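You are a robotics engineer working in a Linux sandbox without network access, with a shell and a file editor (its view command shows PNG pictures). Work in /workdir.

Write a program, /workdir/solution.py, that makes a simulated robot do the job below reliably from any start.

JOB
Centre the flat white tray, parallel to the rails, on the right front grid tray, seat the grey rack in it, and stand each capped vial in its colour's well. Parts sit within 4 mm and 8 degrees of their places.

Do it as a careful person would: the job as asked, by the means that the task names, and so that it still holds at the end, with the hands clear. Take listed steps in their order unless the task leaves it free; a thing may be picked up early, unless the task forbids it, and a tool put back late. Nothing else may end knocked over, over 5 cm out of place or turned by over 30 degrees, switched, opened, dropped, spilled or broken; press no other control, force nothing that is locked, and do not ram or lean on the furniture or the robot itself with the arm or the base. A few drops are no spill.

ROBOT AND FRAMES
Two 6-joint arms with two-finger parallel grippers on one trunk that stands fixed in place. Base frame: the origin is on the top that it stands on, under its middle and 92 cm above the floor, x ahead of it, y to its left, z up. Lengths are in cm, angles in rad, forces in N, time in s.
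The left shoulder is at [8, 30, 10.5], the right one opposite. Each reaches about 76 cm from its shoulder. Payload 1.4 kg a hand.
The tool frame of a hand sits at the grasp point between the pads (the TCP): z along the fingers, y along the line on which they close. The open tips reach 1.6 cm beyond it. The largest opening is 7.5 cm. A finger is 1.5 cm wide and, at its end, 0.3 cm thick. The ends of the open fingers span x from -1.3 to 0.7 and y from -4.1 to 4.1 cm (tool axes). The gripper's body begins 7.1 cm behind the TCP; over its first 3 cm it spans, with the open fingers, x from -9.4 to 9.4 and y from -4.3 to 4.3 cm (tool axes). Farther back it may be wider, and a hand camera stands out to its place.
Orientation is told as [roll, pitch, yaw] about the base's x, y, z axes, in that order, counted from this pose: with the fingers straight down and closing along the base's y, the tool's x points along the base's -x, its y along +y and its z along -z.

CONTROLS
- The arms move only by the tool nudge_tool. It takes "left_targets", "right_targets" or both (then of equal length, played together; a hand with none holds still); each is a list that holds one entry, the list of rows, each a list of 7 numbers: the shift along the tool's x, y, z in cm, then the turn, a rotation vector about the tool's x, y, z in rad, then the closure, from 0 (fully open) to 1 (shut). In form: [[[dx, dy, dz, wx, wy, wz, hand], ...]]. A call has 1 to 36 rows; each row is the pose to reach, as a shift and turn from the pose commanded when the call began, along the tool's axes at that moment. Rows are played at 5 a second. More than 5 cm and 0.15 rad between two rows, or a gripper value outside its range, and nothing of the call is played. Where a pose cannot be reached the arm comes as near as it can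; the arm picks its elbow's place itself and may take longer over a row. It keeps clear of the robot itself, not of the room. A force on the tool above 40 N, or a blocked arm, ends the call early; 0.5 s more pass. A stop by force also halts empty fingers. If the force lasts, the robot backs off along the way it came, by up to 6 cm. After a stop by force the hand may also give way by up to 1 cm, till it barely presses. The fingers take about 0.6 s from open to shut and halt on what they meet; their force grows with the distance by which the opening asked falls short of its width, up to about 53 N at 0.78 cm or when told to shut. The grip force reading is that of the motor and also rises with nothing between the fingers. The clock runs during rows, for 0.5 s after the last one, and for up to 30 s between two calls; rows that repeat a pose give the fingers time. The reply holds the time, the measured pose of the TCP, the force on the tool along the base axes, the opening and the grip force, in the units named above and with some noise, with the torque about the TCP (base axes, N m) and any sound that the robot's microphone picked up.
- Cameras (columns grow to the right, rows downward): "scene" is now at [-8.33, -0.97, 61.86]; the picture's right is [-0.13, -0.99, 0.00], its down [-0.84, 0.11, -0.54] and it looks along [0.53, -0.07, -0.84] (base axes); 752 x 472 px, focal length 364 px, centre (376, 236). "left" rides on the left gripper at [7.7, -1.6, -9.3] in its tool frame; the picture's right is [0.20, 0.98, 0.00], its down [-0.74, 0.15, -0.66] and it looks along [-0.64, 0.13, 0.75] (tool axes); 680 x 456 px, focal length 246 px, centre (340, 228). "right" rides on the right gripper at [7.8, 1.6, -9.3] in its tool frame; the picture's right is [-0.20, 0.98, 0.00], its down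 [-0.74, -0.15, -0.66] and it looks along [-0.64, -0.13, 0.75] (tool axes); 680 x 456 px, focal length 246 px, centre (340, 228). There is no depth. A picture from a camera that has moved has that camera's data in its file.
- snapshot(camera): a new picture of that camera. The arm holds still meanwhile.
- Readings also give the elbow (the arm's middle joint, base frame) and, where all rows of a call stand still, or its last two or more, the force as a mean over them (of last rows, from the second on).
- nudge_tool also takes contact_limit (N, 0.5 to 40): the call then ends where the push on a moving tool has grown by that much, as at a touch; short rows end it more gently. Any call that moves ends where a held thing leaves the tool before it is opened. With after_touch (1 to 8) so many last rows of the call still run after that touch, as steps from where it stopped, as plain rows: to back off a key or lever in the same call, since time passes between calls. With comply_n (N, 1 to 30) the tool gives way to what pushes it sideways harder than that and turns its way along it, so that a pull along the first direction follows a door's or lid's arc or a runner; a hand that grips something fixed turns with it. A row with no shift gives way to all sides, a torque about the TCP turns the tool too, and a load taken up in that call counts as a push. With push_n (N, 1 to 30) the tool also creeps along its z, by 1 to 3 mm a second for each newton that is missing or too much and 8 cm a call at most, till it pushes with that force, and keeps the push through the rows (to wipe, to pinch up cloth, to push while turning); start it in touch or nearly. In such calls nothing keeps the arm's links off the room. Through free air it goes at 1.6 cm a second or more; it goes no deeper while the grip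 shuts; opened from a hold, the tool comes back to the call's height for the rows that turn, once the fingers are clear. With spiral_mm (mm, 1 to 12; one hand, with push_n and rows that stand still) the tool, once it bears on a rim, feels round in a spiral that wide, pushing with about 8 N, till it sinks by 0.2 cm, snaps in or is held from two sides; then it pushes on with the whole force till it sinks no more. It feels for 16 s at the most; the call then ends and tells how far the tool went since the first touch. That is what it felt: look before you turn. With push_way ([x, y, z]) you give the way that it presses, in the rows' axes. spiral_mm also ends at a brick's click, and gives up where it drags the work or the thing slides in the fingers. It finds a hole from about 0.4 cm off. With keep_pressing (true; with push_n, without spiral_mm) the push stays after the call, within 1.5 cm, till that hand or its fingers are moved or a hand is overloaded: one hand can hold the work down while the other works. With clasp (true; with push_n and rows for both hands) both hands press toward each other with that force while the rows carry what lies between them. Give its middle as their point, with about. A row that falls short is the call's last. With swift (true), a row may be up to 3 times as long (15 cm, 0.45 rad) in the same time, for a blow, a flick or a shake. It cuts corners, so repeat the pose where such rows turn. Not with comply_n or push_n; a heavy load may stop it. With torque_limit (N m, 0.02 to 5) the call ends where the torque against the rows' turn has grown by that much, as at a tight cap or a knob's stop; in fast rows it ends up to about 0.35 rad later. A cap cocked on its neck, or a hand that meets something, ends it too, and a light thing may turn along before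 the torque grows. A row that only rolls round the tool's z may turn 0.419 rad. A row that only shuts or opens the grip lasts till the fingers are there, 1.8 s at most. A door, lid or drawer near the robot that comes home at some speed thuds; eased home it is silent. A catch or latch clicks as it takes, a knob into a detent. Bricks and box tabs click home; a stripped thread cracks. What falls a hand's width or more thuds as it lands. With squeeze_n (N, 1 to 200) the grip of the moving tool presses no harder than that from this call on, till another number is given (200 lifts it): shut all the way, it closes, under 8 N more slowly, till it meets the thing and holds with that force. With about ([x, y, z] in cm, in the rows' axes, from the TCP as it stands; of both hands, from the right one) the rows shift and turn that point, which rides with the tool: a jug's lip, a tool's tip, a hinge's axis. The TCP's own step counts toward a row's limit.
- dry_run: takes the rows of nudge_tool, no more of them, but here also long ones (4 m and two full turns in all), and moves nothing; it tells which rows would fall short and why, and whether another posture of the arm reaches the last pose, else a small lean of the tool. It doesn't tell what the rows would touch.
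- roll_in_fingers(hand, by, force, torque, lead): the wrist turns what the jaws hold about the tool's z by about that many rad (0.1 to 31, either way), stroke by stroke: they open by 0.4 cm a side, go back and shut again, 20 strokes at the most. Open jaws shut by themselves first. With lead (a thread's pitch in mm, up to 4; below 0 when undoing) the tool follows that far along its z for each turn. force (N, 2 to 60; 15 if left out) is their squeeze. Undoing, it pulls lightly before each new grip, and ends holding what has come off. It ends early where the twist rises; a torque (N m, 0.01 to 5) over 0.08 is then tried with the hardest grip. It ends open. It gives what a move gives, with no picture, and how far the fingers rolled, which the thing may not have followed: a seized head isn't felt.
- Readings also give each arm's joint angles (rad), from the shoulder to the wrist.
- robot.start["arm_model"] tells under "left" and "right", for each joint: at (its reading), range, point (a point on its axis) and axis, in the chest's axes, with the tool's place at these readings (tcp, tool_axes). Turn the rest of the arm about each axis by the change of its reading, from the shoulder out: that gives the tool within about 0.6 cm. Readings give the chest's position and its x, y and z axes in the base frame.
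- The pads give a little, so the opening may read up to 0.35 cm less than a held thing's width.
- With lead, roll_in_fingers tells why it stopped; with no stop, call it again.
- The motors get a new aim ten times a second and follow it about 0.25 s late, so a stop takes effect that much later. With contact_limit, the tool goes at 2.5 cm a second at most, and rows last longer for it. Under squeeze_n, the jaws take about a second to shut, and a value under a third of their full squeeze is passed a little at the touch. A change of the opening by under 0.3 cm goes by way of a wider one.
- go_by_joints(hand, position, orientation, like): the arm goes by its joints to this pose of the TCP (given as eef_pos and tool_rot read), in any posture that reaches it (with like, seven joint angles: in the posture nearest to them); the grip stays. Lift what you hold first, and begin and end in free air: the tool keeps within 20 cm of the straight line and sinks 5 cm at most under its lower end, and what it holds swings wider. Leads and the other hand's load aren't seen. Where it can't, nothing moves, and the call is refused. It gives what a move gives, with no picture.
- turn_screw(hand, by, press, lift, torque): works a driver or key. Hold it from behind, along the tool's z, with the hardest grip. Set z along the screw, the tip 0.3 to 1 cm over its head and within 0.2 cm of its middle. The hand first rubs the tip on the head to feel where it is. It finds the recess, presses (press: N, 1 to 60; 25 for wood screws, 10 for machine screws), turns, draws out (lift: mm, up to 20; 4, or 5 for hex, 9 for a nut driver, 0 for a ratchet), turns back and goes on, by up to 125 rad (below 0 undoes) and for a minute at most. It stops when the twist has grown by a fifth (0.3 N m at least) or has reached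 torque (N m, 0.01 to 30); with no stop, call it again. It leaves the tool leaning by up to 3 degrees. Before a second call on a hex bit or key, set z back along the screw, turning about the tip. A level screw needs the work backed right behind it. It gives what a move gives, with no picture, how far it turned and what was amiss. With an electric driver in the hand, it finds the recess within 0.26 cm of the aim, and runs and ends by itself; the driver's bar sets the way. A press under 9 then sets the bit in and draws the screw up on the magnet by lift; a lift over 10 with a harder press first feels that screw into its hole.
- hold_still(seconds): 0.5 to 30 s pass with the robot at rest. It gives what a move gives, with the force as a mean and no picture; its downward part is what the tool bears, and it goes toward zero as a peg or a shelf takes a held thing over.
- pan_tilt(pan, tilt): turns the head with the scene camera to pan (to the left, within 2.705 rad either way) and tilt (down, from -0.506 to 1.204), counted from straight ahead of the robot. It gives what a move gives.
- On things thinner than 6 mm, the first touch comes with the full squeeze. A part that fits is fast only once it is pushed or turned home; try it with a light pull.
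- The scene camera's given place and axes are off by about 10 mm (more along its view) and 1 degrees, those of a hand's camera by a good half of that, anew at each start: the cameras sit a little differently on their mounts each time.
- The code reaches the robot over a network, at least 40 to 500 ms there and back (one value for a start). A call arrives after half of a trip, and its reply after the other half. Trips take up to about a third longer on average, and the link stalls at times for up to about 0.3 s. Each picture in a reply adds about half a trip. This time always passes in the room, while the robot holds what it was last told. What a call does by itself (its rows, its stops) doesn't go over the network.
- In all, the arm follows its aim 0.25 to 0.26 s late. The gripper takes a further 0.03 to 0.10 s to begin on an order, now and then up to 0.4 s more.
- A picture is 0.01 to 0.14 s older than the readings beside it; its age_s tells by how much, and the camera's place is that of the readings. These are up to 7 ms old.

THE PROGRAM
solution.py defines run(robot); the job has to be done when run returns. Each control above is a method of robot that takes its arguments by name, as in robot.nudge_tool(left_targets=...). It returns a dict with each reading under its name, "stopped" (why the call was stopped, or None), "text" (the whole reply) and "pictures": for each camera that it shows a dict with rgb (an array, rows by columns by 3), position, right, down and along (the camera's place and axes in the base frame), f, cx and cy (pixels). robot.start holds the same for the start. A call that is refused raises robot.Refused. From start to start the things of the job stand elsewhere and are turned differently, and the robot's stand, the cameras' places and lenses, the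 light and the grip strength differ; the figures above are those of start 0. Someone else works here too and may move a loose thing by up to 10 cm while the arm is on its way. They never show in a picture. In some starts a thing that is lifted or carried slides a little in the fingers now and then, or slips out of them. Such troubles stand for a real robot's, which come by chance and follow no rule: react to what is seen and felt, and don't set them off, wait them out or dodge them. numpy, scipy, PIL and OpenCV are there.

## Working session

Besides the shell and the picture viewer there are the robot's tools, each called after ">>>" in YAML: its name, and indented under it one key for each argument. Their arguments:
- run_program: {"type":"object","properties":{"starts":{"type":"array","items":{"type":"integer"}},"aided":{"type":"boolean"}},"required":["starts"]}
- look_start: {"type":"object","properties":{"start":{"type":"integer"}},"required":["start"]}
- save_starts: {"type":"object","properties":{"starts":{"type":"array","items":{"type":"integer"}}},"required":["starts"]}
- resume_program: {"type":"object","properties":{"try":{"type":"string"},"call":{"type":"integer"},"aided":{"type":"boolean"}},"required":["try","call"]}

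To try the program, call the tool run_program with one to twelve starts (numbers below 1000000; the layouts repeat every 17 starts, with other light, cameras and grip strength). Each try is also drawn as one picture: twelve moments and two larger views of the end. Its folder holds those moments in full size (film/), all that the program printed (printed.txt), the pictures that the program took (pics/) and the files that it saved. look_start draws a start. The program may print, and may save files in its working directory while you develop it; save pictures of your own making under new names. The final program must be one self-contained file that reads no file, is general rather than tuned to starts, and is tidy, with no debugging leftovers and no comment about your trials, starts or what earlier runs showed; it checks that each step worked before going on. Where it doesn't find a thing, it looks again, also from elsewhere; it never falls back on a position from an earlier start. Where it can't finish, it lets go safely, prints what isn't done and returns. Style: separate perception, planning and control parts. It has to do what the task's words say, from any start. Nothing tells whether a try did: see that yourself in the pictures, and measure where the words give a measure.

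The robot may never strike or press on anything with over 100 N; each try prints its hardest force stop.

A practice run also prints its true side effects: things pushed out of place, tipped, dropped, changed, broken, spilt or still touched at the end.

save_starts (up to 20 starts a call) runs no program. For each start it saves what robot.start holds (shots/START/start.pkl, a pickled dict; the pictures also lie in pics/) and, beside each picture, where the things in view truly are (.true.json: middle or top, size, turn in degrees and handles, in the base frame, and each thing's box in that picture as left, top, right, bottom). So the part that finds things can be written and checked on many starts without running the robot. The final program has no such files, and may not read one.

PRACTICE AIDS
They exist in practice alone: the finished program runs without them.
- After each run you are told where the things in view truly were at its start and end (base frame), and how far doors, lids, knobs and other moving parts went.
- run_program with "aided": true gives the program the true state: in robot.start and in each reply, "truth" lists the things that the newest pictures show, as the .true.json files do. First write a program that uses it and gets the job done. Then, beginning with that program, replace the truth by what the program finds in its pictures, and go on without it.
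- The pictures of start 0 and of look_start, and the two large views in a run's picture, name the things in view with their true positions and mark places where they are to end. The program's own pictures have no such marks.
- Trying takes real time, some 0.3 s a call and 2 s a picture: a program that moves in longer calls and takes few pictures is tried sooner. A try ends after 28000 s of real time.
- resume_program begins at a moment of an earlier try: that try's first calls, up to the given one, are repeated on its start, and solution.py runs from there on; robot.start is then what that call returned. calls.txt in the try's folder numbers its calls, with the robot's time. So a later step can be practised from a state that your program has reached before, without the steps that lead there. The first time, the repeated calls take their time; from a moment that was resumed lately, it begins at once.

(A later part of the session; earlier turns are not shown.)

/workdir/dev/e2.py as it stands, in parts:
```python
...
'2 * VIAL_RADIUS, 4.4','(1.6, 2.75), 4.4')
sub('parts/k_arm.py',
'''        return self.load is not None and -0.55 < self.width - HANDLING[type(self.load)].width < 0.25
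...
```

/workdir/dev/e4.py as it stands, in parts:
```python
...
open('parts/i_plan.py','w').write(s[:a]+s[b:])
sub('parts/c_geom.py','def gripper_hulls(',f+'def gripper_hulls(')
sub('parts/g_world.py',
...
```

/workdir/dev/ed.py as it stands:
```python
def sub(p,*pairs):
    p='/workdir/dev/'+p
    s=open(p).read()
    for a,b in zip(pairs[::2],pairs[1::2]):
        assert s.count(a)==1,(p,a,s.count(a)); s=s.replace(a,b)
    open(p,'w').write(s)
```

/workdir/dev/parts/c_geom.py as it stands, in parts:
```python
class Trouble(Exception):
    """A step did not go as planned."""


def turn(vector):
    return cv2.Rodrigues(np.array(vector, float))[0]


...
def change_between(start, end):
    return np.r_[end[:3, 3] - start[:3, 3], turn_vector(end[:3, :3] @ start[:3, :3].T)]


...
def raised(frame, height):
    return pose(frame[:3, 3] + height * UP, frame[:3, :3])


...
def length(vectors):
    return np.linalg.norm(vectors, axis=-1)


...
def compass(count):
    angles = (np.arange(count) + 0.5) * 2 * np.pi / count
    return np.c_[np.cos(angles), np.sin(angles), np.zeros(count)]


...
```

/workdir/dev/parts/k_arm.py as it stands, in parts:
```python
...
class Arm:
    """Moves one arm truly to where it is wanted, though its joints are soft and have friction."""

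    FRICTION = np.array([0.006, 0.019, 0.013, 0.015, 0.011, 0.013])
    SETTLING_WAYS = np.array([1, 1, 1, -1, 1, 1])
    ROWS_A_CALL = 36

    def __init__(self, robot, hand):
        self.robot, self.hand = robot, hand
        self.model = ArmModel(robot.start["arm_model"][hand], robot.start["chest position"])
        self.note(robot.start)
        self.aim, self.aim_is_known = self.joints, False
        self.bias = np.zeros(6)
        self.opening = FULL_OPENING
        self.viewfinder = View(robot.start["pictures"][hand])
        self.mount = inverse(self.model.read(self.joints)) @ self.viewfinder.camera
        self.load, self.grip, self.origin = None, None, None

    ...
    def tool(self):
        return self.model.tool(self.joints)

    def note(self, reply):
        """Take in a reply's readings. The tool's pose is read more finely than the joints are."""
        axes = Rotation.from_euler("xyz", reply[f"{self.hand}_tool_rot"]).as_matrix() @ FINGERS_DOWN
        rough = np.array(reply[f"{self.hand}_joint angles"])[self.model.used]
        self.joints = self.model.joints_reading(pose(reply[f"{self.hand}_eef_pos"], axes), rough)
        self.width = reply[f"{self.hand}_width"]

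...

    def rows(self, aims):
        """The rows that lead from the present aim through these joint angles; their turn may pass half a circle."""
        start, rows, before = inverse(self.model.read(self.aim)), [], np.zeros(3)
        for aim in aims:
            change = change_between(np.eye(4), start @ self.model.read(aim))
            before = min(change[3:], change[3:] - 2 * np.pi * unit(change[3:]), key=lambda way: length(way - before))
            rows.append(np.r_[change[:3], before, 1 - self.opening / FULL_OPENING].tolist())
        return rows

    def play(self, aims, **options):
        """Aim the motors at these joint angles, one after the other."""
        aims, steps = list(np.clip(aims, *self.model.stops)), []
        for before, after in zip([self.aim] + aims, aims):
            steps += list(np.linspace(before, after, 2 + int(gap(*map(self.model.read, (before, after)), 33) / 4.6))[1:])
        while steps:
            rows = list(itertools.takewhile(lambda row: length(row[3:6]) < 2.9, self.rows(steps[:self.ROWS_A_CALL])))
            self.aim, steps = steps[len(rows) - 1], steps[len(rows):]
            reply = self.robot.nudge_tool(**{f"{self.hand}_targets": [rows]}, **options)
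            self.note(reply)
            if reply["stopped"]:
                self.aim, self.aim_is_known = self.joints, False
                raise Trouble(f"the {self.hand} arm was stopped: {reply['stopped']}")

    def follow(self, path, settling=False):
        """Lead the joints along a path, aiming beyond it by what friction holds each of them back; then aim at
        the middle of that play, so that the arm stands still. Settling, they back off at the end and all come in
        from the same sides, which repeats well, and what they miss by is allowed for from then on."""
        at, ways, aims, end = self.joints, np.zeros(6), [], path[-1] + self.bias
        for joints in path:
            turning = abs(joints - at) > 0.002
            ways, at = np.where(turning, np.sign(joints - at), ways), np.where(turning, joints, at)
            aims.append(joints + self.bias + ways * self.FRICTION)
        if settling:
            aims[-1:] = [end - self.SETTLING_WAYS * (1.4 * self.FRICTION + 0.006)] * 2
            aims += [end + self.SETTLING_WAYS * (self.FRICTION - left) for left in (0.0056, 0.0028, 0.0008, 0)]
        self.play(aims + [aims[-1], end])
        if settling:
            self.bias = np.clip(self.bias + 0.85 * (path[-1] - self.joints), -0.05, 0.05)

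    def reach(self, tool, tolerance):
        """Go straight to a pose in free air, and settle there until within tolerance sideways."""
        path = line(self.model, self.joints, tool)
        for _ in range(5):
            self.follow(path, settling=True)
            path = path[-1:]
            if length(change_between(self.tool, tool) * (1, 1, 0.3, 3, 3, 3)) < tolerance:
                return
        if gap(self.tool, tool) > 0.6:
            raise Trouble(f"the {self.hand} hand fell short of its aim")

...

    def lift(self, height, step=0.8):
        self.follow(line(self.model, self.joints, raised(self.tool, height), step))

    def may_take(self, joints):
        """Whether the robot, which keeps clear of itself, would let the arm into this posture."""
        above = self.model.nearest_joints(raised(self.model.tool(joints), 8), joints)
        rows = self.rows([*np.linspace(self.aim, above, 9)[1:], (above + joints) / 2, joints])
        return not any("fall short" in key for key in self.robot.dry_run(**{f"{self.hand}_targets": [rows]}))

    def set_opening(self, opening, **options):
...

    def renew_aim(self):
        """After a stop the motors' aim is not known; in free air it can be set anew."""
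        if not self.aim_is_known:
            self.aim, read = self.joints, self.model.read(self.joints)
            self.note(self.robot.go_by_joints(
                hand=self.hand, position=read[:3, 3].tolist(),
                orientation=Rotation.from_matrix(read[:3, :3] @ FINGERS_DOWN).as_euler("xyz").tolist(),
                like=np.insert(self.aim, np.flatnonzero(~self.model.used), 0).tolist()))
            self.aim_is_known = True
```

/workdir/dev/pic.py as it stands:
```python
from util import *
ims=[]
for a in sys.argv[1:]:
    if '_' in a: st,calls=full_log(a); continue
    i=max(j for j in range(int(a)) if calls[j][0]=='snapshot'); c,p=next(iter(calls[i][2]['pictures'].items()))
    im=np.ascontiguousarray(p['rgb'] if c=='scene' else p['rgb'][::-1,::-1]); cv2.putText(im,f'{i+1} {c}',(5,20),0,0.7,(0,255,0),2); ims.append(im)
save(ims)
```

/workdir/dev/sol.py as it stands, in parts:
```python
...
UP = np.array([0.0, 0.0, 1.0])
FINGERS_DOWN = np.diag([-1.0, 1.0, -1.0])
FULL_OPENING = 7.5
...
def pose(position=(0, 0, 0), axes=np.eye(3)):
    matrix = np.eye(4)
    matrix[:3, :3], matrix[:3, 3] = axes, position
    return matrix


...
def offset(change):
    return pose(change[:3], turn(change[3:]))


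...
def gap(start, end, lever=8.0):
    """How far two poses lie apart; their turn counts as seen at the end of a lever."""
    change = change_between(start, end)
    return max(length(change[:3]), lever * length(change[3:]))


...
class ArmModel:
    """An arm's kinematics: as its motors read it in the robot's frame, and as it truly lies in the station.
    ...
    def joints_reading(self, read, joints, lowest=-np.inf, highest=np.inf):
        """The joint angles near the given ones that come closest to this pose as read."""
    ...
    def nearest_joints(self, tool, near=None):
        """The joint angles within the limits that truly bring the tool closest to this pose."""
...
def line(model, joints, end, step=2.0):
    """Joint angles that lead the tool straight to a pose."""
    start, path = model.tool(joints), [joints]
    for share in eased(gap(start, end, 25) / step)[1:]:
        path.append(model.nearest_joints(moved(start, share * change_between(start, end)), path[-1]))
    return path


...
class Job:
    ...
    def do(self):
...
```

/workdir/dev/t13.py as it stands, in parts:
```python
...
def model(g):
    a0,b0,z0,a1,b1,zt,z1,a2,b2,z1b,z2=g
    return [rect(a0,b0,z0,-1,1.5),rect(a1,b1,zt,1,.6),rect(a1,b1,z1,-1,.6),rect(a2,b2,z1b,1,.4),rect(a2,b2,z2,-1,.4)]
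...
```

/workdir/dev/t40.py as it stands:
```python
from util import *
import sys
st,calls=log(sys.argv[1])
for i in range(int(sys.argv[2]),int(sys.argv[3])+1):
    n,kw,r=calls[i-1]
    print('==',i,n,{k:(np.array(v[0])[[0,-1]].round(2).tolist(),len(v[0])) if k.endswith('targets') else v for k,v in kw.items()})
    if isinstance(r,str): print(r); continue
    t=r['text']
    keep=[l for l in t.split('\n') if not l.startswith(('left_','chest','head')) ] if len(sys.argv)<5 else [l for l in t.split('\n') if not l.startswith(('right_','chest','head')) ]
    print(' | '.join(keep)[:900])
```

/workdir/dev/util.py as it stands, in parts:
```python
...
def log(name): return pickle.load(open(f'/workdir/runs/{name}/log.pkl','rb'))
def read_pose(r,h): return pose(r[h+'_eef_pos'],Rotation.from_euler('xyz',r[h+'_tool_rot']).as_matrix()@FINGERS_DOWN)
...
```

View /workdir/pics/a.png

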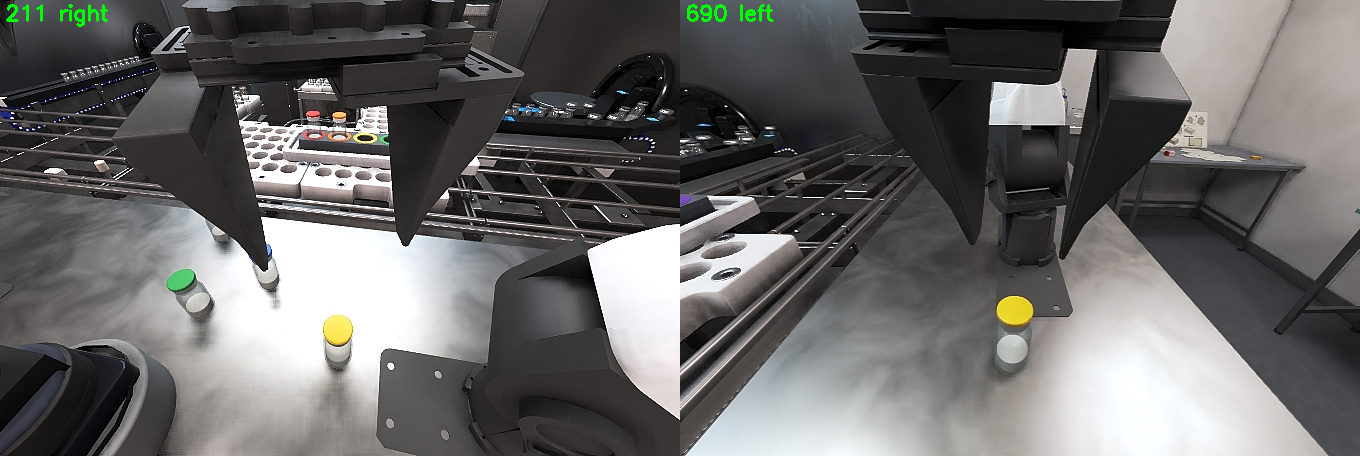

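```bash
cd /workdir/dev; cat > t43.py <<'E'
from util import *
for d in sorted(glob.glob('/workdir/runs/01[7-9]*/log.pkl')):
    name=d.split('/')[-2]
    st,calls=log(name); aim={}; G=[]
    for i,(n,kw,r) in enumerate(calls):
        if isinstance(r,str): continue
        h='left' if 'left_targets' in kw else 'right'
        if n=='go_by_joints': aim[kw['hand']]=pose(kw['position'],Rotation.from_euler('xyz',kw['orientation']).as_matrix()@FINGERS_DOWN)
        if n!='nudge_tool' or h not in aim: continue
        rows=np.array(kw[h+'_targets'][0]); T=aim[h]@offset(rows[-1,:6]); t=r['text']
        if 'out of reach' in t or r['stopped']: del aim[h]
        else: aim[h]=T; G.append((round(gap(T,read_pose(r,h),33),1),i+1))
    print(name,sorted(G)[-4:], np.median([g for g,_ in G]))
E
python3 t43.py | sed 's/np.float64//g'; cat ed.py; cat parts/d_view.py parts/f_things.py
```

```text
017_start17 [((1.3), 71), ((1.3), 72), ((1.3), 73), ((1.4), 60)] 0.3
017_start22 [((1.3), 75), ((1.5), 73), ((1.5), 74), ((1.5), 76)] 0.3
017_start23 [((1.5), 90), ((1.6), 92), ((1.7), 93), ((2.0), 91)] 0.2
017_start26 [((1.4), 74), ((1.4), 75), ((1.5), 66), ((1.5), 70)] 0.3
017_start27 [((2.1), 67), ((2.1), 70), ((2.1), 72), ((2.1), 73)] 0.2
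017_start28 [((0.7), 4), ((1.0), 7), ((1.0), 27), ((1.2), 46)] 0.2
018_start17 [((1.4), 177), ((1.5), 314), ((1.6), 60), ((1.7), 206)] 0.2
018_start22 [((1.7), 151), ((1.8), 76), ((1.8), 77), ((1.8), 143)] 0.3
018_start23 [((1.3), 89), ((1.3), 236), ((1.8), 92), ((1.9), 91)] 0.2
018_start26 [((1.6), 106), ((1.9), 96), ((1.9), 97), ((2.2), 95)] 0.2
018_start27 [((1.5), 60), ((1.7), 69), ((2.1), 68), ((2.4), 65)] 0.3
018_start29 [((1.2), 82), ((1.3), 85), ((1.4), 188), ((1.4), 200)] 0.2
019_start23 [((1.3), 225), ((1.5), 72), ((1.5), 73), ((2.0), 74)] 0.2
019_start27 [((2.3), 75), ((2.4), 65), ((2.4), 72), ((2.5), 71)] 0.2
019_start28 [((1.0), 46), ((1.1), 63), ((1.1), 154), ((1.4), 703)] 0.3
019_start30 [((1.1), 272), ((1.2), 214), ((1.2), 289), ((1.3), 186)] 0.2
019_start32 [((1.1), 77), ((1.7), 66), ((1.7), 67), ((3.3), 42)] 0.3
019_start33 [((1.5), 103), ((1.6), 94), ((1.6), 102), ((1.7), 91)] 0.3
def sub(p,*pairs):
    p='/workdir/dev/'+p
    s=open(p).read()
    for a,b in zip(pairs[::2],pairs[1::2]):
        assert s.count(a)==1,(p,a,s.count(a)); s=s.replace(a,b)
    open(p,'w').write(s)
# ======================================================================================================
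# Perception
# ======================================================================================================

def sample(image, pixels):
    """Interpolated values of an image at a two-dimensional array of pixels."""
    pixels = np.clip(pixels, -9999, 9999).astype(np.float32)
    return cv2.remap(image, pixels[..., 0], pixels[..., 1], cv2.INTER_LINEAR, borderMode=cv2.BORDER_REPLICATE)


def peaks(score, size, least):
    """Rows and columns of the local maxima of a score, best first."""
    found = np.argwhere((score >= cv2.dilate(score, np.ones((size, size)))) & (score > least))
    return found[np.argsort(-score[tuple(found.T)])]


class View:
    """A picture and the pose of its camera."""

    def __init__(self, picture):
        self.rgb = cv2.GaussianBlur(np.asarray(picture["rgb"], np.float32), (0, 0), 0.6)
        self.grey = self.rgb.mean(2)
        lit = (self.grey > 70) & (self.rgb.max(2) < 245)
        if lit.any():
            cast = np.median(self.rgb[lit] / self.grey[lit, None], 0)
            self.rgb = np.minimum(self.rgb / cast, 255 / cast.max())
        self.hsv = cv2.cvtColor(self.rgb, cv2.COLOR_RGB2HSV)
        self.gripper, self.covered = [], np.zeros(self.grey.shape, np.uint8)
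        self.camera = pose(picture["position"], true_axes([picture["right"], picture["down"], picture["along"]]))
        self.focal = picture["f"]
        self.centre = np.array([picture["cx"], picture["cy"]]) - 0.5

    @property
    def eye(self):
        return self.camera[:3, 3]

    def tint(self, colour):
        """How far each pixel departs from grey toward this colour."""
        return self.rgb @ np.cos(np.radians(HUES[colour] - np.array([0, 120, 240]))).astype(np.float32)

    def vivid(self):
        chroma = self.hsv[..., 1] * self.hsv[..., 2]
        return chroma > np.clip(0.27 * self.hsv[..., 2], 24, 40)

    def coloured(self, colour):
        slack = 15 if HUES[colour] < 90 else 21
        return self.vivid() & (abs(wrapped(self.hsv[..., 0] - HUES[colour], 360)) < slack)

    def project(self, points):
        local = apply(inverse(self.camera), points)
        return local[..., :2] / np.maximum(local[..., 2:], 0.05) * self.focal + self.centre

    def rays(self, pixels):
        slopes = (np.asarray(pixels, float) - self.centre) / self.focal
        return unit(np.concatenate([slopes, np.ones_like(slopes[..., :1])], -1) @ self.camera[:3, :3].T)

    def on_level(self, pixels, height, frame=np.eye(4)):
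        """Where the rays through these pixels meet the plane z = height of a frame, in that frame."""
        eye, rays = apply(inverse(frame), self.eye), self.rays(pixels) @ frame[:3, :3]
        return eye + rays * (height - eye[2]) / np.minimum(rays[..., 2:], -0.01)

    def frames(self, pixels, margin):
        """Which pixels lie in the picture."""
        return ((pixels >= margin) & (pixels < np.array(self.grey.shape[::-1]) - margin)).all(-1)

    def hides(self, points, bodies):
        """Which points lie in or behind one of the convex bodies, each given by its corners."""
        hidden = np.zeros(len(points), bool)
        for faces in (ConvexHull(corners).equations for corners in bodies):
            rates = (points - self.eye) @ faces[:, :3].T + 1e-12
            shares = (0.12 - faces @ np.r_[self.eye, 1]) / rates
            hidden |= np.where(rates < 0, shares, 0).max(1) < np.where(rates > 0, shares, 1).min(1)
        return hidden

    def shows(self, points, bodies=()):
        """Which points lie in the picture, hidden neither by the gripper nor by these bodies."""
        return self.frames(self.project(points), 4) & ~self.hides(points, self.gripper + list(bodies))

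    def set_gripper(self, bodies):
        self.gripper, self.covered = bodies, np.zeros_like(self.covered)
        for corners in bodies:
            ahead = corners[(corners - self.eye) @ self.camera[:3, 2] > 0.5]
            cv2.fillConvexPoly(self.covered, cv2.convexHull(self.project(ahead).round().astype(np.int32)), 1)
        self.covered = cv2.dilate(self.covered, np.ones((7, 7)))

    def move_by(self, frame):
        self.camera, self.gripper = frame @ self.camera, [apply(frame, corners) for corners in self.gripper]

    def from_above(self, image, frame, half, cell):
        """An image of this view laid on the xy plane of a frame, where it is valid, and the points of its cells."""
        x, y = np.meshgrid(np.arange(-half[0], half[0], cell), np.arange(-half[1], half[1], cell), indexing="ij")
        points = apply(frame, np.stack([x, y, np.zeros_like(x)], -1))
        pixels = self.project(points)
        valid = self.frames(pixels, 0) & (sample(self.covered, pixels) == 0)
        return sample(image.astype(np.float32), pixels), valid, points


def outline(points, along, brighter):
    """Samples of an edge. Each is three points: on the edge, a little along it, a little to its brighter side."""
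    return np.stack(np.broadcast_arrays(points, points + 0.02 * along, points + 0.02 * brighter), -2).reshape(-1, 3, 3)


def circles(centres, radius, count, outward=1):
    ways = compass(count)
    return outline(np.reshape(centres, (-1, 1, 3)) + radius * ways, np.cross(UP, ways), outward * ways)


def edge_profiles(image, pixels, reach):
    """Cuts across a projected outline: its normals, the offsets along them, and the image's values there."""
    along = unit(pixels[:, 1] - pixels[:, 0])
    normals = np.c_[along[:, 1], -along[:, 0]]
    normals *= np.where(((pixels[:, 2] - pixels[:, 0]) * normals).sum(1) < 0, -1, 1)[:, None]
    offsets = np.arange(-reach - 1.5, reach + 1.6, 0.5)
    return normals, offsets, sample(image, pixels[:, :1] + normals[:, None] * offsets[:, None])


def steepest_rise(offsets, profiles):
    """For each profile the offset and height of its clearest rise, favouring those near the middle. In colour, a
    change of any kind counts as a rise."""
    rise = profiles[:, 4:] - profiles[:, :-4]
    rise = rise if rise.ndim == 2 else length(rise)
    before, here, after, offsets = rise[:, :-2], rise[:, 1:-1], rise[:, 2:], offsets[3:-3]
    heights = np.where((here >= before) & (here > after), here, 0)
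    best = np.arange(len(here)), (heights * (1 - 0.5 * (offsets / offsets[-1]) ** 2)).argmax(1)
    bend = np.minimum(before[best] + after[best] - 2 * here[best], -1e-6)
    return offsets[best[1]] + np.clip(0.25 * (before[best] - after[best]) / bend, -0.25, 0.25), heights[best]


Edges = namedtuple("Edges", "points pixels normals sought")
Fit = namedtuple("Fit", "pose information agreeing share")

# A pose, by how much it may be shifted along and turned about the axes of a frame that rides on it, and within how
# many pixels its edges are sought in each round.
Belief = namedtuple("Belief", "pose spread about reaches", defaults=[np.eye(4), (7.5, 4.5, 2.5, 2)])
NEAR_REACHES, FAR_REACHES = (4, 2.5, 2), (14, 8, 4, 2.5, 2)


def find_edges(view, image, model, frame, reach, least, bodies=()):
    """Match a model's outline at this pose to rises in an image within reach pixels, except behind the bodies."""
    model = model[view.shows(apply(frame, model[:, 0]), bodies)]
    if not len(model):
        return Edges(np.zeros((0, 3)), np.zeros((0, 2)), np.zeros((0, 2)), 0)
    pixels = view.project(apply(frame, model))
    normals, offsets, profiles = edge_profiles(image, pixels, reach)
    shifts, heights = steepest_rise(offsets, profiles)
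    found = heights > least
    return Edges(model[found, 0], (pixels[:, 0] + normals * shifts[:, None])[found], normals[found], len(model))


def joined(groups):
    points, pixels, normals, sought = zip(*groups)
    return Edges(np.concatenate(points), np.concatenate(pixels), np.concatenate(normals), sum(sought))


def misses(view, edges, frame):
    """By how many pixels the model at this pose misses its edges."""
    return ((view.project(apply(frame, edges.points)) - edges.pixels) * edges.normals).sum(1)


def fit_pose(view, edges_at, belief):
    """Refine a belief on the edges that edges_at(pose, reach) finds."""
    def frame(x):
        return belief.pose @ belief.about @ offset(x) @ inverse(belief.about)

    change = np.zeros(6)
    for reach in belief.reaches:
        edges = edges_at(frame(change), reach)
        change, information = solve(lambda x: misses(view, edges, frame(x)), change, belief.spread, robust=0.3 * reach)
    agreeing = int((abs(misses(view, edges, frame(change))) < 0.9).sum())
    return Fit(frame(change), information, agreeing, agreeing / max(edges.sought, 1))


def resting(shift, yaw):
    """The spread of the pose of a thing that rests on a level support."""
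    return np.array([shift, shift, 0.1, 0.006, 0.006, yaw])


def loose(shift, angle):
    return np.repeat([shift, angle], 3)


# --- The hand's own fingers ---------------------------------------------------------------------------

def straight_edge(start, end, brighter, count):
    start, end = np.array(start, float), np.array(end, float)
    return outline(np.linspace(start, end, count + 2)[1:-1], unit(end - start), np.array(brighter, float))


def open_fingers_outline():
    y = FULL_OPENING / 2 + 0.03
    finger = np.concatenate([
        straight_edge((0.72, y + 0.23, 1.6), (0.87, y + 0.64, -1.31), (0, 1, 0), 10),
        straight_edge((0.87, y + 0.64, -1.31), (1.07, y + 2.155, -5.4), (0, 1, 0), 20),
        straight_edge((0.72, y, 1.6), (0.72, y + 0.23, 1.6), UP, 3),
        straight_edge((0.72, y, 1.6), (-0.6, y, 1.6), UP, 5),
        straight_edge((-1.776, y, 0), (-4.172, y, -3.5), (-1, 0, 1), 25)])
    return np.concatenate([finger, finger * (1, -1, 1)]) - 0.08 * UP


def find_mount(views, nominal):
    """A hand camera's true pose in the tool frame, from the open fingers' outline in several pictures, or None."""
    view, image, model = views[0], np.mean([view.grey for view in views], 0), open_fingers_outline()
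    tool = view.camera @ inverse(nominal)
    view.set_gripper([])

    def contrast(shift):
        profiles = edge_profiles(image, view.project(apply(tool, model[::2] + shift)), 4)[2]
        return np.tanh((profiles[:, -1] - profiles[:, 0]) / 30).mean()

    shift = np.zeros(3)
    for step, count in ((0.3, 8), (0.1, 4)):
        shift = max(shift + step * np.array(list(itertools.product(range(-count, count + 1), repeat=3))), key=contrast)
    fit = fit_pose(view, lambda frame, reach: find_edges(view, image, model, frame, reach, 8),
                   Belief(tool @ pose(shift), loose(0.6, 0.012)))
    return inverse(fit.pose) @ view.camera if fit.share > 0.6 else None


# --- White tray ---------------------------------------------------------------------------------------

def tray_outline(eye):
    """The tray's edges that show from this point of its frame: the rim's outside and the walls facing the eye."""
    steps = [(TRAY_HALF, 0.02, TRAY_TOP - 0.03, -1), (TRAY_INNER_HALF, 0, TRAY_TOP - 0.03, 1),
             (TRAY_INNER_HALF, 0, TRAY_LEDGE, -1), (TRAY_POCKET_HALF, 0, TRAY_LEDGE, 1),
             (TRAY_POCKET_HALF, 0, TRAY_FLOOR, -1)]
    lines = []
    for (half, inset, height, brighter), axis, sign in itertools.product(steps, (0, 1), (-1, 1)):
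        out, along = sign * np.eye(3)[axis], np.eye(3)[1 - axis] * (half[1 - axis] - 0.7)
        middle = out * (half[axis] - inset) + height * UP
        line = straight_edge(middle - along, middle + along, brighter * out, 14 if axis else 36)
        lines.append(line if half is TRAY_HALF else line[unit(eye - line[:, 0]) @ out < -0.25])
    return np.concatenate(lines)


def fit_tray(view, belief, bodies):
    def edges_at(frame, reach):
        return find_edges(view, view.grey, tray_outline(apply(inverse(frame), view.eye)), frame, reach, 7, bodies)

    return fit_pose(view, edges_at, belief)


def tray_guesses(view, centre, half, yaws, cell=0.25):
    """Level poses around a point at which the picture shows a plain bright oblong of the tray's size, best first."""
    def mean_over(image, size, shift=(0, 0)):
        blurred = cv2.blur(image, (int(size[1] / cell) | 1, int(size[0] / cell) | 1))
        return np.roll(blurred, (-round(shift[0] / cell), -round(shift[1] / cell)), (0, 1))

    (a, b), guesses = TRAY_HALF, []
    for yaw in yaws:
        image, valid, points = view.from_above(view.grey, raised(flat_pose(*centre, yaw), TRAY_TOP),
                                               (half + a, half + b), cell)
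        valid = cv2.erode(valid.astype(np.float32), np.ones((5, 5)))
        across, along = [np.tanh((np.roll(image, -2, axis) - np.roll(image, 2, axis)) / 40) * valid for axis in (0, 1)]
        score = sum(-sign * (0.3 * mean_over(across, (0, 2 * b - 2), (sign * a, 0))
                             + 0.2 * mean_over(along, (2 * a - 2, 0), (0, sign * b))) for sign in (-1, 1))
        score -= mean_over((image < 110) * valid + abs(along), (2 * a - 1, 2 * b - 6))
        guesses += [(score[tuple(at)], flat_pose(*points[tuple(at)][:2], centre[2], yaw))
                    for at in peaks(score, 9, 0.1)[:2]]
    return [guess for _, guess in sorted(guesses, key=lambda entry: -entry[0])[:4]]


# --- Rack ---------------------------------------------------------------------------------------------

def fit_rack(view, belief, bodies):
    rings = [(view.tint(colour), np.r_[circles(well, RING_RADII[0], 24), circles(well, RING_RADII[1], 32, -1)])
             for colour, well in WELLS.items()]

    def edges_at(frame, reach):
        return joined(find_edges(view, tint, ring, frame, reach, 12, bodies) for tint, ring in rings)

    return fit_pose(view, edges_at, belief)


def rack_guesses(view, centre, half, cell=0.2):
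    """The level pose around a point, if any, at which the picture shows the row of coloured rings."""
    radius = np.hypot(*np.mgrid[-12:13, -12:13]) * cell
    ring, hole = (radius > RING_RADII[0]) & (radius < RING_RADII[1]), radius < 0.9
    kernel = (ring / ring.sum() - 0.4 * hole / hole.sum()).astype(np.float32)
    responses = {}
    for colour in HUES:
        image, valid, points = view.from_above(view.coloured(colour), pose(centre + RACK_TOP * UP), (half + 14,) * 2, cell)
        responses[colour] = cv2.filter2D(image * valid, -1, kernel)
    yaws = np.radians(np.arange(-180, 180, 1.5))
    ways = np.c_[-np.sin(yaws), np.cos(yaws)]
    best, best_score = [], 1.2
    for colour, response in responses.items():
        for at in peaks(response, 11, 0.3)[:3]:
            middles = at - ways * WELLS[colour][1] / cell
            score = sum(sample(responses[other], (middles + ways * well[1] / cell)[None, :, ::-1])[0]
                        for other, well in WELLS.items())
            if score.max() > best_score:
                place = points[0, 0, :2] + cell * middles[score.argmax()]
                best, best_score = [flat_pose(*place, centre[2], yaws[score.argmax()])], score.max()
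    return best


# --- Vials --------------------------------------------------------------------------------------------

def rims(drum, eye, count):
    """Of a drum's two rims as seen from a point: what shows of them, and the part of that on its silhouette."""
    ways = np.tile(compass(count), (2, 1))
    both = circles([drum.low * UP, drum.high * UP], drum.radius, count, -1)
    side_shows = ((eye - both[:, 0]) * ways).sum(1) > 0
    face_shows = np.repeat([eye[2] < drum.low, eye[2] > drum.high], count)
    return both[side_shows | face_shows], both[side_shows != face_shows]


def fit_vial(view, colour, belief, bodies):
    """Fit a vial, first by its cap's colour and then by all its rims."""
    tint, tones = view.tint(colour), 16 * np.sqrt(view.rgb + 10)

    def edges_at(frame, reach):
        eye = apply(inverse(frame), view.eye)
        groups = [find_edges(view, tint, rims(CAP, eye, 40)[1], frame, reach, 6, bodies)]
        if reach < 5:
            head, crimp = apply(frame, cylinder(CAP.radius, CRIMP.low, CAP.high)), rims(CRIMP, eye, 28)[0]
            groups += [find_edges(view, tones, crimp[crimp[:, 0, 2] < CRIMP.high], frame, reach, 7, bodies),
                       find_edges(view, tones, rims(CAKE, eye, 28)[0], frame, reach, 7, [head, *bodies])]
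        return joined(groups)

    return fit_pose(view, edges_at, belief)


Patch = namedtuple("Patch", "place span area hue")


def patches(view, mask, height):
    """A mask's patches, with the place, the widest span and the level area that they would have at this height."""
    _, labels, stats, middles = cv2.connectedComponentsWithStats(mask.astype(np.uint8))
    found = []
    for label in 1 + np.flatnonzero(stats[1:, 4] >= 8):
        place, beside, below = view.on_level(middles[label] + [[0, 0], [1, 0], [0, 1]], height)
        rays = view.rays(cv2.convexHull(cv2.findNonZero((labels == label).astype(np.uint8))).reshape(-1, 2))
        found.append(Patch(place, length(rays - rays[:, None]).max() * length(place - view.eye),
                           stats[label, 4] * length(np.cross(beside - place, below - place)),
                           np.median(wrapped(view.hsv[..., 0][labels == label] - 150, 360)) + 150))
    return found


def cap_places(view, colour, height, rack):
    """Where a cap of this colour may be at this height. The rack's rings have the same colours."""
    caps = [patch.place for patch in patches(view, view.coloured(colour), height)
            if 0.7 < patch.span / (2 * CAP.radius) < 1.35]
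    over_rack = view.on_level(view.project(np.reshape(caps, (-1, 3))), RACK_TOP, rack)
    return list(itertools.compress(caps, length(over_rack - WELLS[colour]) > RING_RADII[1] + 0.3))


def lying(cap, yaw):
    """The pose of a vial that lies on its side with its cap at this point."""
    return flat_pose(*cap, yaw) @ pose((-CAP_MIDDLE, 0, 0), turn((0, np.pi / 2, 0)))


def find_caps(view, bodies):
    """Poses of the vials that stand on the bench beside these bodies, by colour, from an overview."""
    caps = [patch for patch in patches(view, view.vivid(), CAP_MIDDLE) if 1.2 < patch.area < 10
            and BENCH_X[0] < patch.place[0] < -GRID_HALF[0] and BENCH_Y[0] < patch.place[1] < BENCH_Y[1]
            and view.shows(view.on_level(view.project([patch.place]), 0), bodies)]
    off_hue = np.reshape([abs(cap.hue - hue) for cap in caps for hue in HUES.values()], (-1, len(HUES)))
    doubt = np.reshape([0.1 * abs(cap.place[1] - 10) + 2 * abs(cap.area - 5) for cap in caps], (-1, 1))
    pairs = zip(*linear_sum_assignment(np.where(off_hue < 20, off_hue + doubt, 100)))
    return {list(HUES)[j]: pose(caps[i].place - CAP_MIDDLE * UP) for i, j in pairs if off_hue[i, j] < 20}
```

```bash
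cd /workdir/dev; python3 t40.py 019_start32 41 44 | cut -c1-480; rm -rf parts_v3; cp -r parts parts_v3; python3 - <<'E'
from ed import sub
sub('parts/c_geom.py','''    """A step did not go as planned."""
''','''    """A step did not go as planned."""


class OutOfReach(Trouble):
    """The robot, which keeps clear of itself, cut a move short."""
''')
sub('parts/k_arm.py',
'''        self.aim, self.aim_is_known = self.joints, False
        self.bias = np.zeros(6)
        self.opening = FULL_OPENING
''','''        self.forget_aim()
        self.opening = FULL_OPENING
        self.verdicts = {}
''',
'''            self.aim, steps = steps[len(rows) - 1], steps[len(rows):]
            reply = self.robot.nudge_tool(**{f"{self.hand}_targets": [rows]}, **options)
            self.note(reply)
            if reply["stopped"]:
                self.aim, self.aim_is_known = self.joints, False
                raise Trouble(f"the {self.hand} arm was stopped: {reply['stopped']}")

    def follow(self, path, settling=False):
        """Lead the joints along a path, aiming beyond it by what friction holds each of them back; then aim at
        the middle of that play, so that the arm stands still. Settling, they back off at the end and all come in
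        from the same sides, which repeats well, and what they miss by is allowed for from then on."""
''','''            reply = self.robot.nudge_tool(**{f"{self.hand}_targets": [rows]}, **options)
            self.aim, steps = steps[len(rows) - 1], steps[len(rows):]
            self.note(reply)
            self.check_arrival(reply)

    def check_arrival(self, reply):
        cut_short = any("out of reach" in key for key in reply)
        if cut_short or reply["stopped"] or self.stride(self.aim, self.joints) > 5:
            self.forget_aim()
            reason = "out of reach" if cut_short else reply["stopped"] or "held back"
            raise (OutOfReach if cut_short else Trouble)(f"the {self.hand} arm did not get there: {reason}")

    def follow(self, path, settling=0.0):
        """Lead the joints along a path, aiming beyond it by what friction holds each of them back; then aim at
        the middle of that play, so that the arm stands still. Settling, they back off by so many times that much
        and all come in from the same sides, which repeats well; what they miss by is allowed for from then on."""
''',
'''2 + int(gap(*map(self.model.read, (before, after)), 33) / 4.6))[1:])''','''2 + int(self.stride(before, after) / 4.6))[1:])''',
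'''    def rows(self, aims):''','''    def stride(self, before, after):
        """How far the tool moves between two postures, weighing its turn as a row's limits do."""
        return gap(self.model.read(before), self.model.read(after), 33)

    def rows(self, aims):''',
'''(1.4 * self.FRICTION + 0.006)] * 2''','''(settling * self.FRICTION + 0.006)] * 2''',
'''        for _ in range(5):
            self.follow(path, settling=True)
            path = path[-1:]
            if length(change_between(self.tool, tool) * (1, 1, 0.3, 3, 3, 3)) < tolerance:
                return
        if gap(self.tool, tool) > 0.6:
            raise''','''        for effort in (1, 1, 1.1, 1.25, 1.4, 1.6, 1.8):
            self.follow(path, self.SETTLING * min(effort, 1.4))
            path = path[-1:]
            if length(change_between(self.tool, tool) * (1, 1, 0.3, 3, 3, 3)) < tolerance * effort:
                return
        if gap(self.tool, tool) > 0.7:
            self.forget_aim()
            raise''',
'''    SETTLING_WAYS = np.array([1, 1, 1, -1, 1, 1])
''','''    SETTLING, SETTLING_WAYS = 1.4, np.array([1, 1, 1, -1, 1, 1])
''',
'''    def lift(self, height, step=0.8):
        self.follow(line(self.model, self.joints, raised(self.tool, height), step))

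    def may_take(self, joints):
        """Whether the robot, which keeps clear of itself, would let the arm into this posture."""
        above = self.model.nearest_joints(raised(self.model.tool(joints), 8), joints)
        rows = self.rows([*np.linspace(self.aim, above, 9)[1:], (above + joints) / 2, joints])
        return not any("fall short" in key for key in self.robot.dry_run(**{f"{self.hand}_targets": [rows]}))
''','''    def lift(self, height):
        """Rise straight up, or aslant where the robot's own body is in the way. Returns the pose aimed at."""
        start = self.tool
        for aside in (0 * UP, *compass(4)):
            lifted = pose(aside + height * UP) @ start
            with contextlib.suppress(OutOfReach):
                self.follow(line(self.model, self.joints, lifted, 0.8))
                return lifted
        raise Trouble(f"the {self.hand} hand cannot rise")

    def may_take(self, joints):
        """Whether the robot, which keeps clear of itself, would let the arm down into this posture with some play."""
        key = tuple(joints.round(2))
        if key not in self.verdicts:
            shifts = [0.45 * aside + height * UP for height in (8, 5, 3, 1.3, -0.4) for aside in compass(4)]
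            trials = [self.model.nearest_joints(pose(shift) @ self.model.tool(joints), joints) for shift in shifts]
            rows = self.rows([*np.linspace(self.aim, trials[0], 9)[1:-1], *trials])
            reply = self.robot.dry_run(**{f"{self.hand}_targets": [rows]})
            self.verdicts[key] = not any("fall short" in remark for remark in reply)
        return self.verdicts[key]
''',
'''    def renew_aim(self):
        """After a stop the motors' aim is not known; in free air it can be set anew."""
        if not self.aim_is_known:
            self.aim, read = self.joints, self.model.read(self.joints)
            self.note(self.robot.go_by_joints(
                hand=self.hand, position=read[:3, 3].tolist(),
                orientation=Rotation.from_matrix(read[:3, :3] @ FINGERS_DOWN).as_euler("xyz").tolist(),
                like=np.insert(self.aim, np.flatnonzero(~self.model.used), 0).tolist()))
            self.aim_is_known = True
''','''    def forget_aim(self):
        """After a move was cut short, the motors' aim is only known to be near the joints."""
        self.aim, self.aim_is_known, self.bias = self.joints, False, np.zeros(6)

    def renew_aim(self):
        """In free air an unknown aim can be set anew; where the robot refuses that, it is left for later."""
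        if self.aim_is_known:
            return
        aim, read = self.joints, self.model.read(self.joints)
        with contextlib.suppress(self.robot.Refused):
            reply = self.robot.go_by_joints(
                hand=self.hand, position=read[:3, 3].tolist(),
                orientation=Rotation.from_matrix(read[:3, :3] @ FINGERS_DOWN).as_euler("xyz").tolist(),
                like=np.insert(aim, np.flatnonzero(~self.model.used), 0).tolist())
            self.aim, self.aim_is_known, self.bias = aim, True, np.zeros(6)
            self.note(reply)
            self.check_arrival(reply)
''')
E
grep -n "go_by_joints" -A3 ../runs/019_start33/calls.txt | head; python3 t40.py 019_start33 67 72 | cut -c1-500; python3 - <<'E'
from util import *
st,calls=log('019_start28')
print(list(calls[203][2].keys())); print(list(calls[194][2].keys()))
E
```

```text
== 41 snapshot {'camera': 'right'}
taken
== 42 nudge_tool {'right_targets': ([[0.0, -0.03, -0.05, 0.0, -0.0, 0.0, 0.0], [-39.54, 4.81, -3.21, -0.07, -0.51, -0.35, 0.0]], 32)}
time: 146.5 | right_eef_pos: [48.72, -7.78, 12.76] | right_tool_rot: [-0.101, -0.454, 1.786] | right_wrist_force: [-3.7, -0.9, -3.1] | right_ft_torque: [0.18, -0.34, 0.01] | right_width: 7.51 | right_grip_force: 0.0 | right_joint angles: [0.419, 0.747, 0.0, 0.785, 1.401, 1.152, -1.299] | right_elbow: [24.29, -21.98, 29.81] | right joints allow a turn about the tool's z of: [0.0, -0.698]
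== 43 snapshot {'camera': 'right'}
taken
== 44 nudge_tool {'right_targets': ([[-0.34, -1.45, 0.09, 0.05, -0.01, -0.02, 0.0], [36.89, 36.27, -22.99, 0.77, 0.09, 2.7, 0.0]], 36)}
time: 160.6 | right_eef_pos: [18.5, -58.21, 18.3] | right_tool_rot: [-0.012, -0.131, -1.033] | right_wrist_force: [1.4, -2.9, 1.9] | right_ft_torque: [-0.01, -0.08, 0.02] | right_width: 7.51 | right_grip_force: 0.0 | right_joint angles: [-1.14, 0.216, 0.0, 1.337, 1.457, 1.569, -0.105] | right_elbow: [9.2, -36.83, 36.3] | right joints allow a turn about the tool's z of: [2.269, -2.094]
1:1 0.9 s go_by_joints
2-2 4.3 s nudge_tool
3:3 5.2 s go_by_joints
4-4 11.4 s nudge_tool
5-5 12.7 s pan_tilt
6-6 12.9 s snapshot
--
71:71 217.4 s go_by_joints
72-72 225.5 s nudge_tool
73-73 226.4 s nudge_tool
== 67 nudge_tool {'right_targets': ([[0.03, 0.03, 0.02, -0.0, 0.0, 0.0, 1.0], [-25.71, 0.56, 13.41, -0.0, 0.03, -0.03, 1.0]], 31)}
time: 211.3 | right_eef_pos: [43.68, 3.53, 10.97] | right_tool_rot: [0.087, -0.531, 1.526] | right_wrist_force: [4.8, 3.6, 1.2] | right_ft_torque: [0.04, -0.02, -0.04] | right_width: 0.0 | right_grip_force: 44.0 | right_joint angles: [0.637, 0.869, 0.0, 0.66, 1.33, 1.107, -0.845] | right_elbow: [23.86, -16.79, 27.46] | right joints allow a turn about the tool's z of: [2.967, -1.047] | stopped in row 20 (right hand): the held thing left the tool; the commanded pose is now the measured one
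== 68 nudge_tool {'right_targets': ([[0.0, 0.0, 0.0, 0.0, 0.0, 0.0, 0.87], [0.0, 0.0, 0.0, 0.0, 0.0, 0.0, 0.87]], 3)}
time: 213.2 | right_eef_pos: [44.22, 2.52, 10.48] | right_tool_rot: [0.091, -0.524, 1.522] | right_wrist_force: [4.9, 2.7, 2.0] | right_mean force: [4.52, 2.89, 1.45] | right_ft_torque: [-0.04, -0.03, -0.02] | right_width: 1.0 | right_grip_force: 0.1 | right_joint angles: [0.616, 0.867, 0.0, 0.681, 1.328, 1.107, -0.867] | right_elbow: [23.96, -17.16, 27.5] | right joints allow a turn about the tool's z of: [2.967, -1.047]
== 69 nudge_tool {'right_targets': ([[0.22, -0.73, -0.73, 0.01, -0.02, -0.02, 0.87], [-1.62, -0.3, -4.09, 0.05, -0.05, -0.03, 0.87]], 10)}
time: 216.0 | right_eef_pos: [44.8, 2.15, 15.81] | right_tool_rot: [-0.005, -0.592, 1.581] | right_wrist_force: [-0.4, 0.4, -0.3] | right_ft_torque: [0.01, -0.07, -0.04] | right_width: 1.0 | right_grip_force: 0.0 | right_joint angles: [0.6, 0.831, 0.0, 0.543, 1.405, 1.091, -0.89] | right_elbow: [23.43, -18.15, 28.52] | right joints allow a turn about the tool's z of: [0.175, -1.047]
== 70 dry_run {'right_targets': ([[0.24, 0.98, -0.08, 0.07, 0.08, 0.18, 0.87], [2.03, 4.77, 5.21, 0.93, -0.04, 1.31, 0.87]], 10)}
every row is in reach
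== 71 go_by_joints {'hand': 'right', 'position': [44.80000012858007, 2.1500000649585402, 15.810000102321244], 'orientation': [-0.004999883071100775, -0.5919999177861365, 1.5809999810327473], 'like': [0.5998033615213352, 0.8284664245700457, 0.0, 0.5487421788479828, 1.4021070417442578, 1.0916587401519018, -0.8904082238557129]}
time: 217.4 | right_eef_pos: [44.78, 2.2, 15.81] | right_tool_rot: [-0.005, -0.592, 1.581] | right_wrist_force: [0.6, 0.2, -0.1] | right_ft_torque: [-0.02, -0.01, 0.02] | right_width: 1.0 | right_grip_force: 0.1 | right_joint angles: [0.6, 0.831, 0.0, 0.543, 1.405, 1.091, -0.89] | right_elbow: [23.79, -17.66, 28.35]
== 72 nudge_tool {'right_targets': ([[-0.9, -0.12, -0.58, 0.01, -0.03, -0.03, 0.0], [1.29, 5.31, 6.55, 0.92, -0.04, 1.32, 0.0]], 36)}
time: 225.5 | right_eef_pos: [39.44, 4.42, 10.69] | right_tool_rot: [0.024, -0.632, -0.031] | right_wrist_force: [-0.3, -1.3, 0.4] | right_ft_torque: [-0.03, 0.05, 0.04] | right_width: 7.45 | right_grip_force: 0.0 | right_joint angles: [0.899, 0.531, 0.0, 1.272, 0.906, 2.047, 0.817] | right_elbow: [15.5, -17.99, 32.99] | right joints allow a turn about the tool's z of: [1.222, -2.967]
['stopped', 'text', 'time', 'left_eef_pos', 'left_tool_rot', 'left_wrist_force', 'left_ft_torque', 'left_width', 'left_grip_force', 'left_joint angles', 'left_elbow', 'right_eef_pos', 'right_tool_rot', 'right_wrist_force', 'right_ft_torque', 'right_width', 'right_grip_force', 'right_joint angles', 'right_elbow', 'right hand out of reach, approached as far as the arm can', "right joints allow a turn about the tool's z of", 'chest position', 'chest axes', 'head pan, tilt', 'truth', 'pictures']
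['stopped', 'text', 'right hand would fall short', 'truth', 'pictures']
```

```bash
cd /workdir/dev; cat > t44.py <<'E'
from util import *
for name in sys.argv[1:]:
    st,calls=log(name); aim={}; G=[]
    M={h:ArmModel(st['arm_model'][h],st['chest position']) for h in('left','right')}
    for i,(n,kw,r) in enumerate(calls[:50]):
        if isinstance(r,str): continue
        h='left' if 'left_targets' in kw else 'right'
        if n=='go_by_joints': aim[kw['hand']]=pose(kw['position'],Rotation.from_euler('xyz',kw['orientation']).as_matrix()@FINGERS_DOWN)
        if n!='nudge_tool' or h not in aim: continue
        rows=np.array(kw[h+'_targets'][0]); T=aim[h]@offset(rows[-1,:6]); aim[h]=T
        q=np.delete(r[h+'_joint angles'],2); qa=M[h].joints_reading(T,q)
        print(i+1,h[0],read_pose(r,h)[:3,3],q,((q-qa)*1000).round(),r[h+'_wrist_force'],r[h+'_ft_torque'])
E
python3 t44.py 019_start32 | tail -16; python3 pic.py 019_start32 43
```

```text
17 l [28.37  4.8  12.8 ] [0.86 0.03 1.8  0.9  1.64 0.14] [-0.  3.  5.  2.  1.  1.] [-0.6, 0.4, -0.4] [0.01, -0.01, 0.03]
19 l [31.74 -5.16 13.11] [0.98 0.44 1.27 1.06 1.82 0.58] [-2. -2. 10. -6. -2.  3.] [-0.7, -0.2, -0.1] [-0.01, 0.02, -0.02]
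21 l [24.17 -2.51 13.22] [1.12 0.21 1.57 1.04 1.87 0.72] [-0.  2. -4.  5.  1.  4.] [-0.8, 0.7, -0.5] [-0.03, -0.02, 0.01]
23 l [ 22.75 -10.64  12.95] [1.24 0.6  1.02 1.37 1.98 1.21] [ -1.  -5.   9. -10.  -4.   3.] [-0.9, 1.8, -1.2] [-0.02, 0.03, 0.0]
25 l [36.37 30.05 18.45] [ 0.    0.2   1.35  1.46  1.57 -0.01] [ 1. -5.  9.  2. -0. -5.] [0.3, 0.6, 0.1] [0.0, 0.03, 0.0]
26 r [ 46.75 -35.09  12.94] [-0.27  0.55  1.13  1.45  1.49  1.49] [ -1.  -6.  11. -27.   3.   6.] [-2.7, 1.4, -1.1] [-0.06, -0.09, -0.06]
28 r [42.77 -9.19 12.97] [0.38 0.54 1.13 1.45 1.48 1.78] [ -1.   4.  -5. -18.   1.   3.] [0.2, -0.2, 0.5] [0.03, -0.06, 0.01]
30 r [24.01 -2.87 12.9 ] [1.08 0.18 1.6  1.31 2.   1.41] [-3.  1.  3. -5.  0. -2.] [-0.6, 0.1, -0.5] [0.02, -0.01, 0.02]
32 r [ 30.64 -32.77  13.06] [-0.09  0.15  1.66  1.42  1.58 -0.09] [ 1.  1.  1. -1.  1.  6.] [0.9, -0.3, -0.6] [0.03, -0.05, -0.02]
34 r [ 24.17 -18.77  12.92] [ 0.59 -0.45  2.17  1.01  1.67  0.22] [ 4. 12. -6.  5. -0.  8.] [1.3, 0.2, 1.1] [-0.01, 0.06, 0.04]
36 r [ 48.69 -10.2   13.32] [0.44 0.55 1.11 1.04 1.61 0.09] [-3.  2.  1. -1. -1.  4.] [-1.1, -1.2, -0.5] [0.02, -0.01, -0.03]
38 r [ 28.3  -48.28  12.85] [-0.79  0.04  1.76  1.31  1.14 -1.49] [-1.  7.  2.  1. -1. -2.] [-1.5, -0.3, -0.1] [0.01, 0.03, 0.02]
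40 r [ 44.09 -48.71  13.32] [-0.32  0.55  1.11  1.45  1.65 -1.71] [ -3.  -6.   7. -15.  -4.   3.] [0.4, -0.2, 0.5] [-0.01, -0.02, 0.04]
42 r [48.72 -7.78 12.76] [ 0.42  0.75  0.79  1.4   1.15 -1.3 ] [  -3.    7.    6. -114.   -1.    0.] [-3.7, -0.9, -3.1] [0.18, -0.34, 0.01]
44 r [ 18.5  -58.21  18.3 ] [-1.14  0.22  1.34  1.46  1.57 -0.1 ] [  3.  21. -15. -15.  -8. -19.] [1.4, -2.9, 1.9] [-0.01, -0.08, 0.02]
45 r [ 13.99 -58.35  18.82] [-1.29  0.19  1.35  1.5   1.57  0.01] [ 3.  2. -0. -1.  2.  7.] [-1.2, 0.5, 0.0] [-0.01, -0.04, -0.01]
```

View /workdir/pics/a.png

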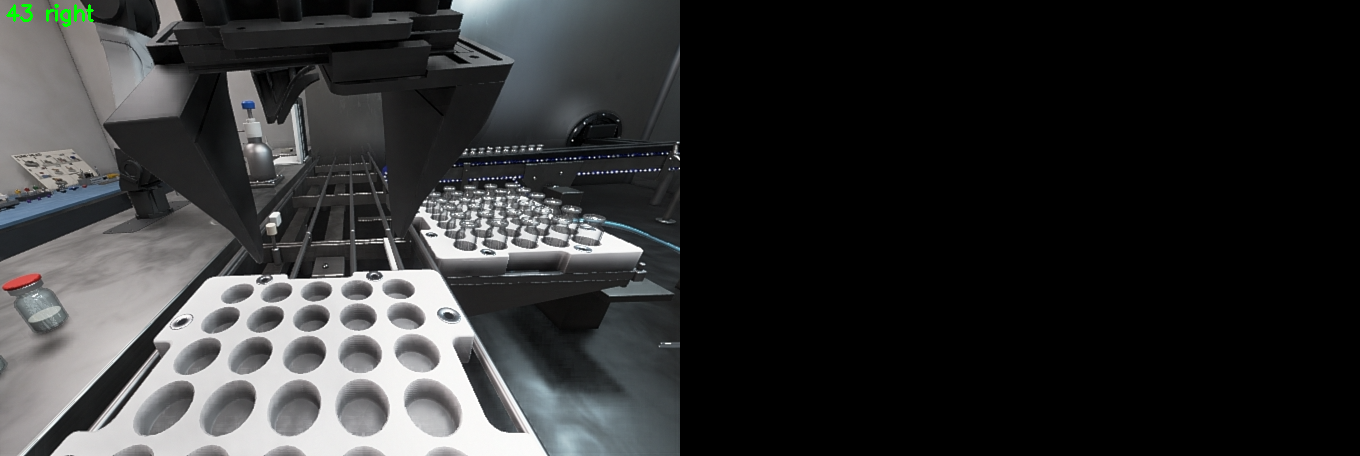

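```bash
cd /workdir/dev; cat > t44.py <<'E'
from util import *
R=[]
for d in sorted(glob.glob('/workdir/runs/*/log.pkl')):
    name=d.split('/')[-2]
    if name<sys.argv[1]: continue
    st,calls=log(name); aim={}; G=[]
    M={h:ArmModel(st['arm_model'][h],st['chest position']) for h in('left','right')}
    for i,(n,kw,r) in enumerate(calls):
        if isinstance(r,str): continue
        h='left' if 'left_targets' in kw else 'right'
        if n=='go_by_joints': aim[kw['hand']]=pose(kw['position'],Rotation.from_euler('xyz',kw['orientation']).as_matrix()@FINGERS_DOWN)
        if n!='nudge_tool' or h not in aim: continue
        if 'out of reach' in r['text'] or r['stopped']: del aim[h]; continue
        rows=np.array(kw[h+'_targets'][0]); T=aim[h]@offset(rows[-1,:6]); aim[h]=T
        q=np.delete(r[h+'_joint angles'],2); qa=M[h].joints_reading(T,q)
        R.append((name,i+1,h,q,qa,r[h+'_ft_torque'],read_pose(r,h)[:3,3]))
for name,i,h,q,qa,t,p in R:
    if abs(q-qa).max()>0.045 and p[2]>7: print(name,i,h[0],p,q,((q-qa)*1000).round(),t)
A=np.array([np.r_[qa,q-qa] for _,_,_,q,qa,_,_ in R])
for lo in np.arange(1.3,1.58,0.04):
    print('%.2f'%lo,end=' ')
    for a,b in((0,.1),(.1,.25),(.25,.4),(.4,.6),(.6,2)):
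        m=(A[:,3]>=lo)&(A[:,3]<lo+.04)&(abs(A[:,4]-1.57)>=a)&(abs(A[:,4]-1.57)<b)
        print('| %4d %5.0f %5.0f'%(m.sum(),1000*np.median(A[m,9]),1000*A[m,9].min()) if m.any() else '|'+' '*17,end=' ')
    print()
print(M['right'].stops)
E
python3 t44.py 014
```

```text
019_start32 42 r [48.72 -7.78 12.76] [ 0.42  0.75  0.79  1.4   1.15 -1.3 ] [  -3.    7.    6. -114.   -1.    0.] [0.18, -0.34, 0.01]
1.30 |   94    -3   -20 |   24    -4   -11 |   34     2   -26 |   30    -3   -17 |    2    -6   -11 
1.34 |   38    -2   -12 |   22    -5   -13 |   22     1   -13 |   17    -4   -16 |                  
1.38 |   61    -1   -17 |   17    -4   -13 |   31     1   -12 |   10    -3   -12 |                  
1.42 |  191     1   -26 |   23    -5   -18 |   19    -3   -15 |   26    -2   -10 |                  
1.46 |   65    -4   -27 |    2    -1    -8 |   11     3    -5 |   16    -2   -14 |                  
1.50 |   12    -6   -11 |    2    -4   -15 |    9    -2   -18 |    9    -3  -114 |                  
1.54 |                  |                  |                  |                  |                  
1.58 |                  |                  |                  |                  |                  
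(array([-2.57, -1.53,  0.04, -1.53,  0.04, -2.05]), array([3.01, 2.05, 3.04, 1.53, 3.1 , 2.05]))
```

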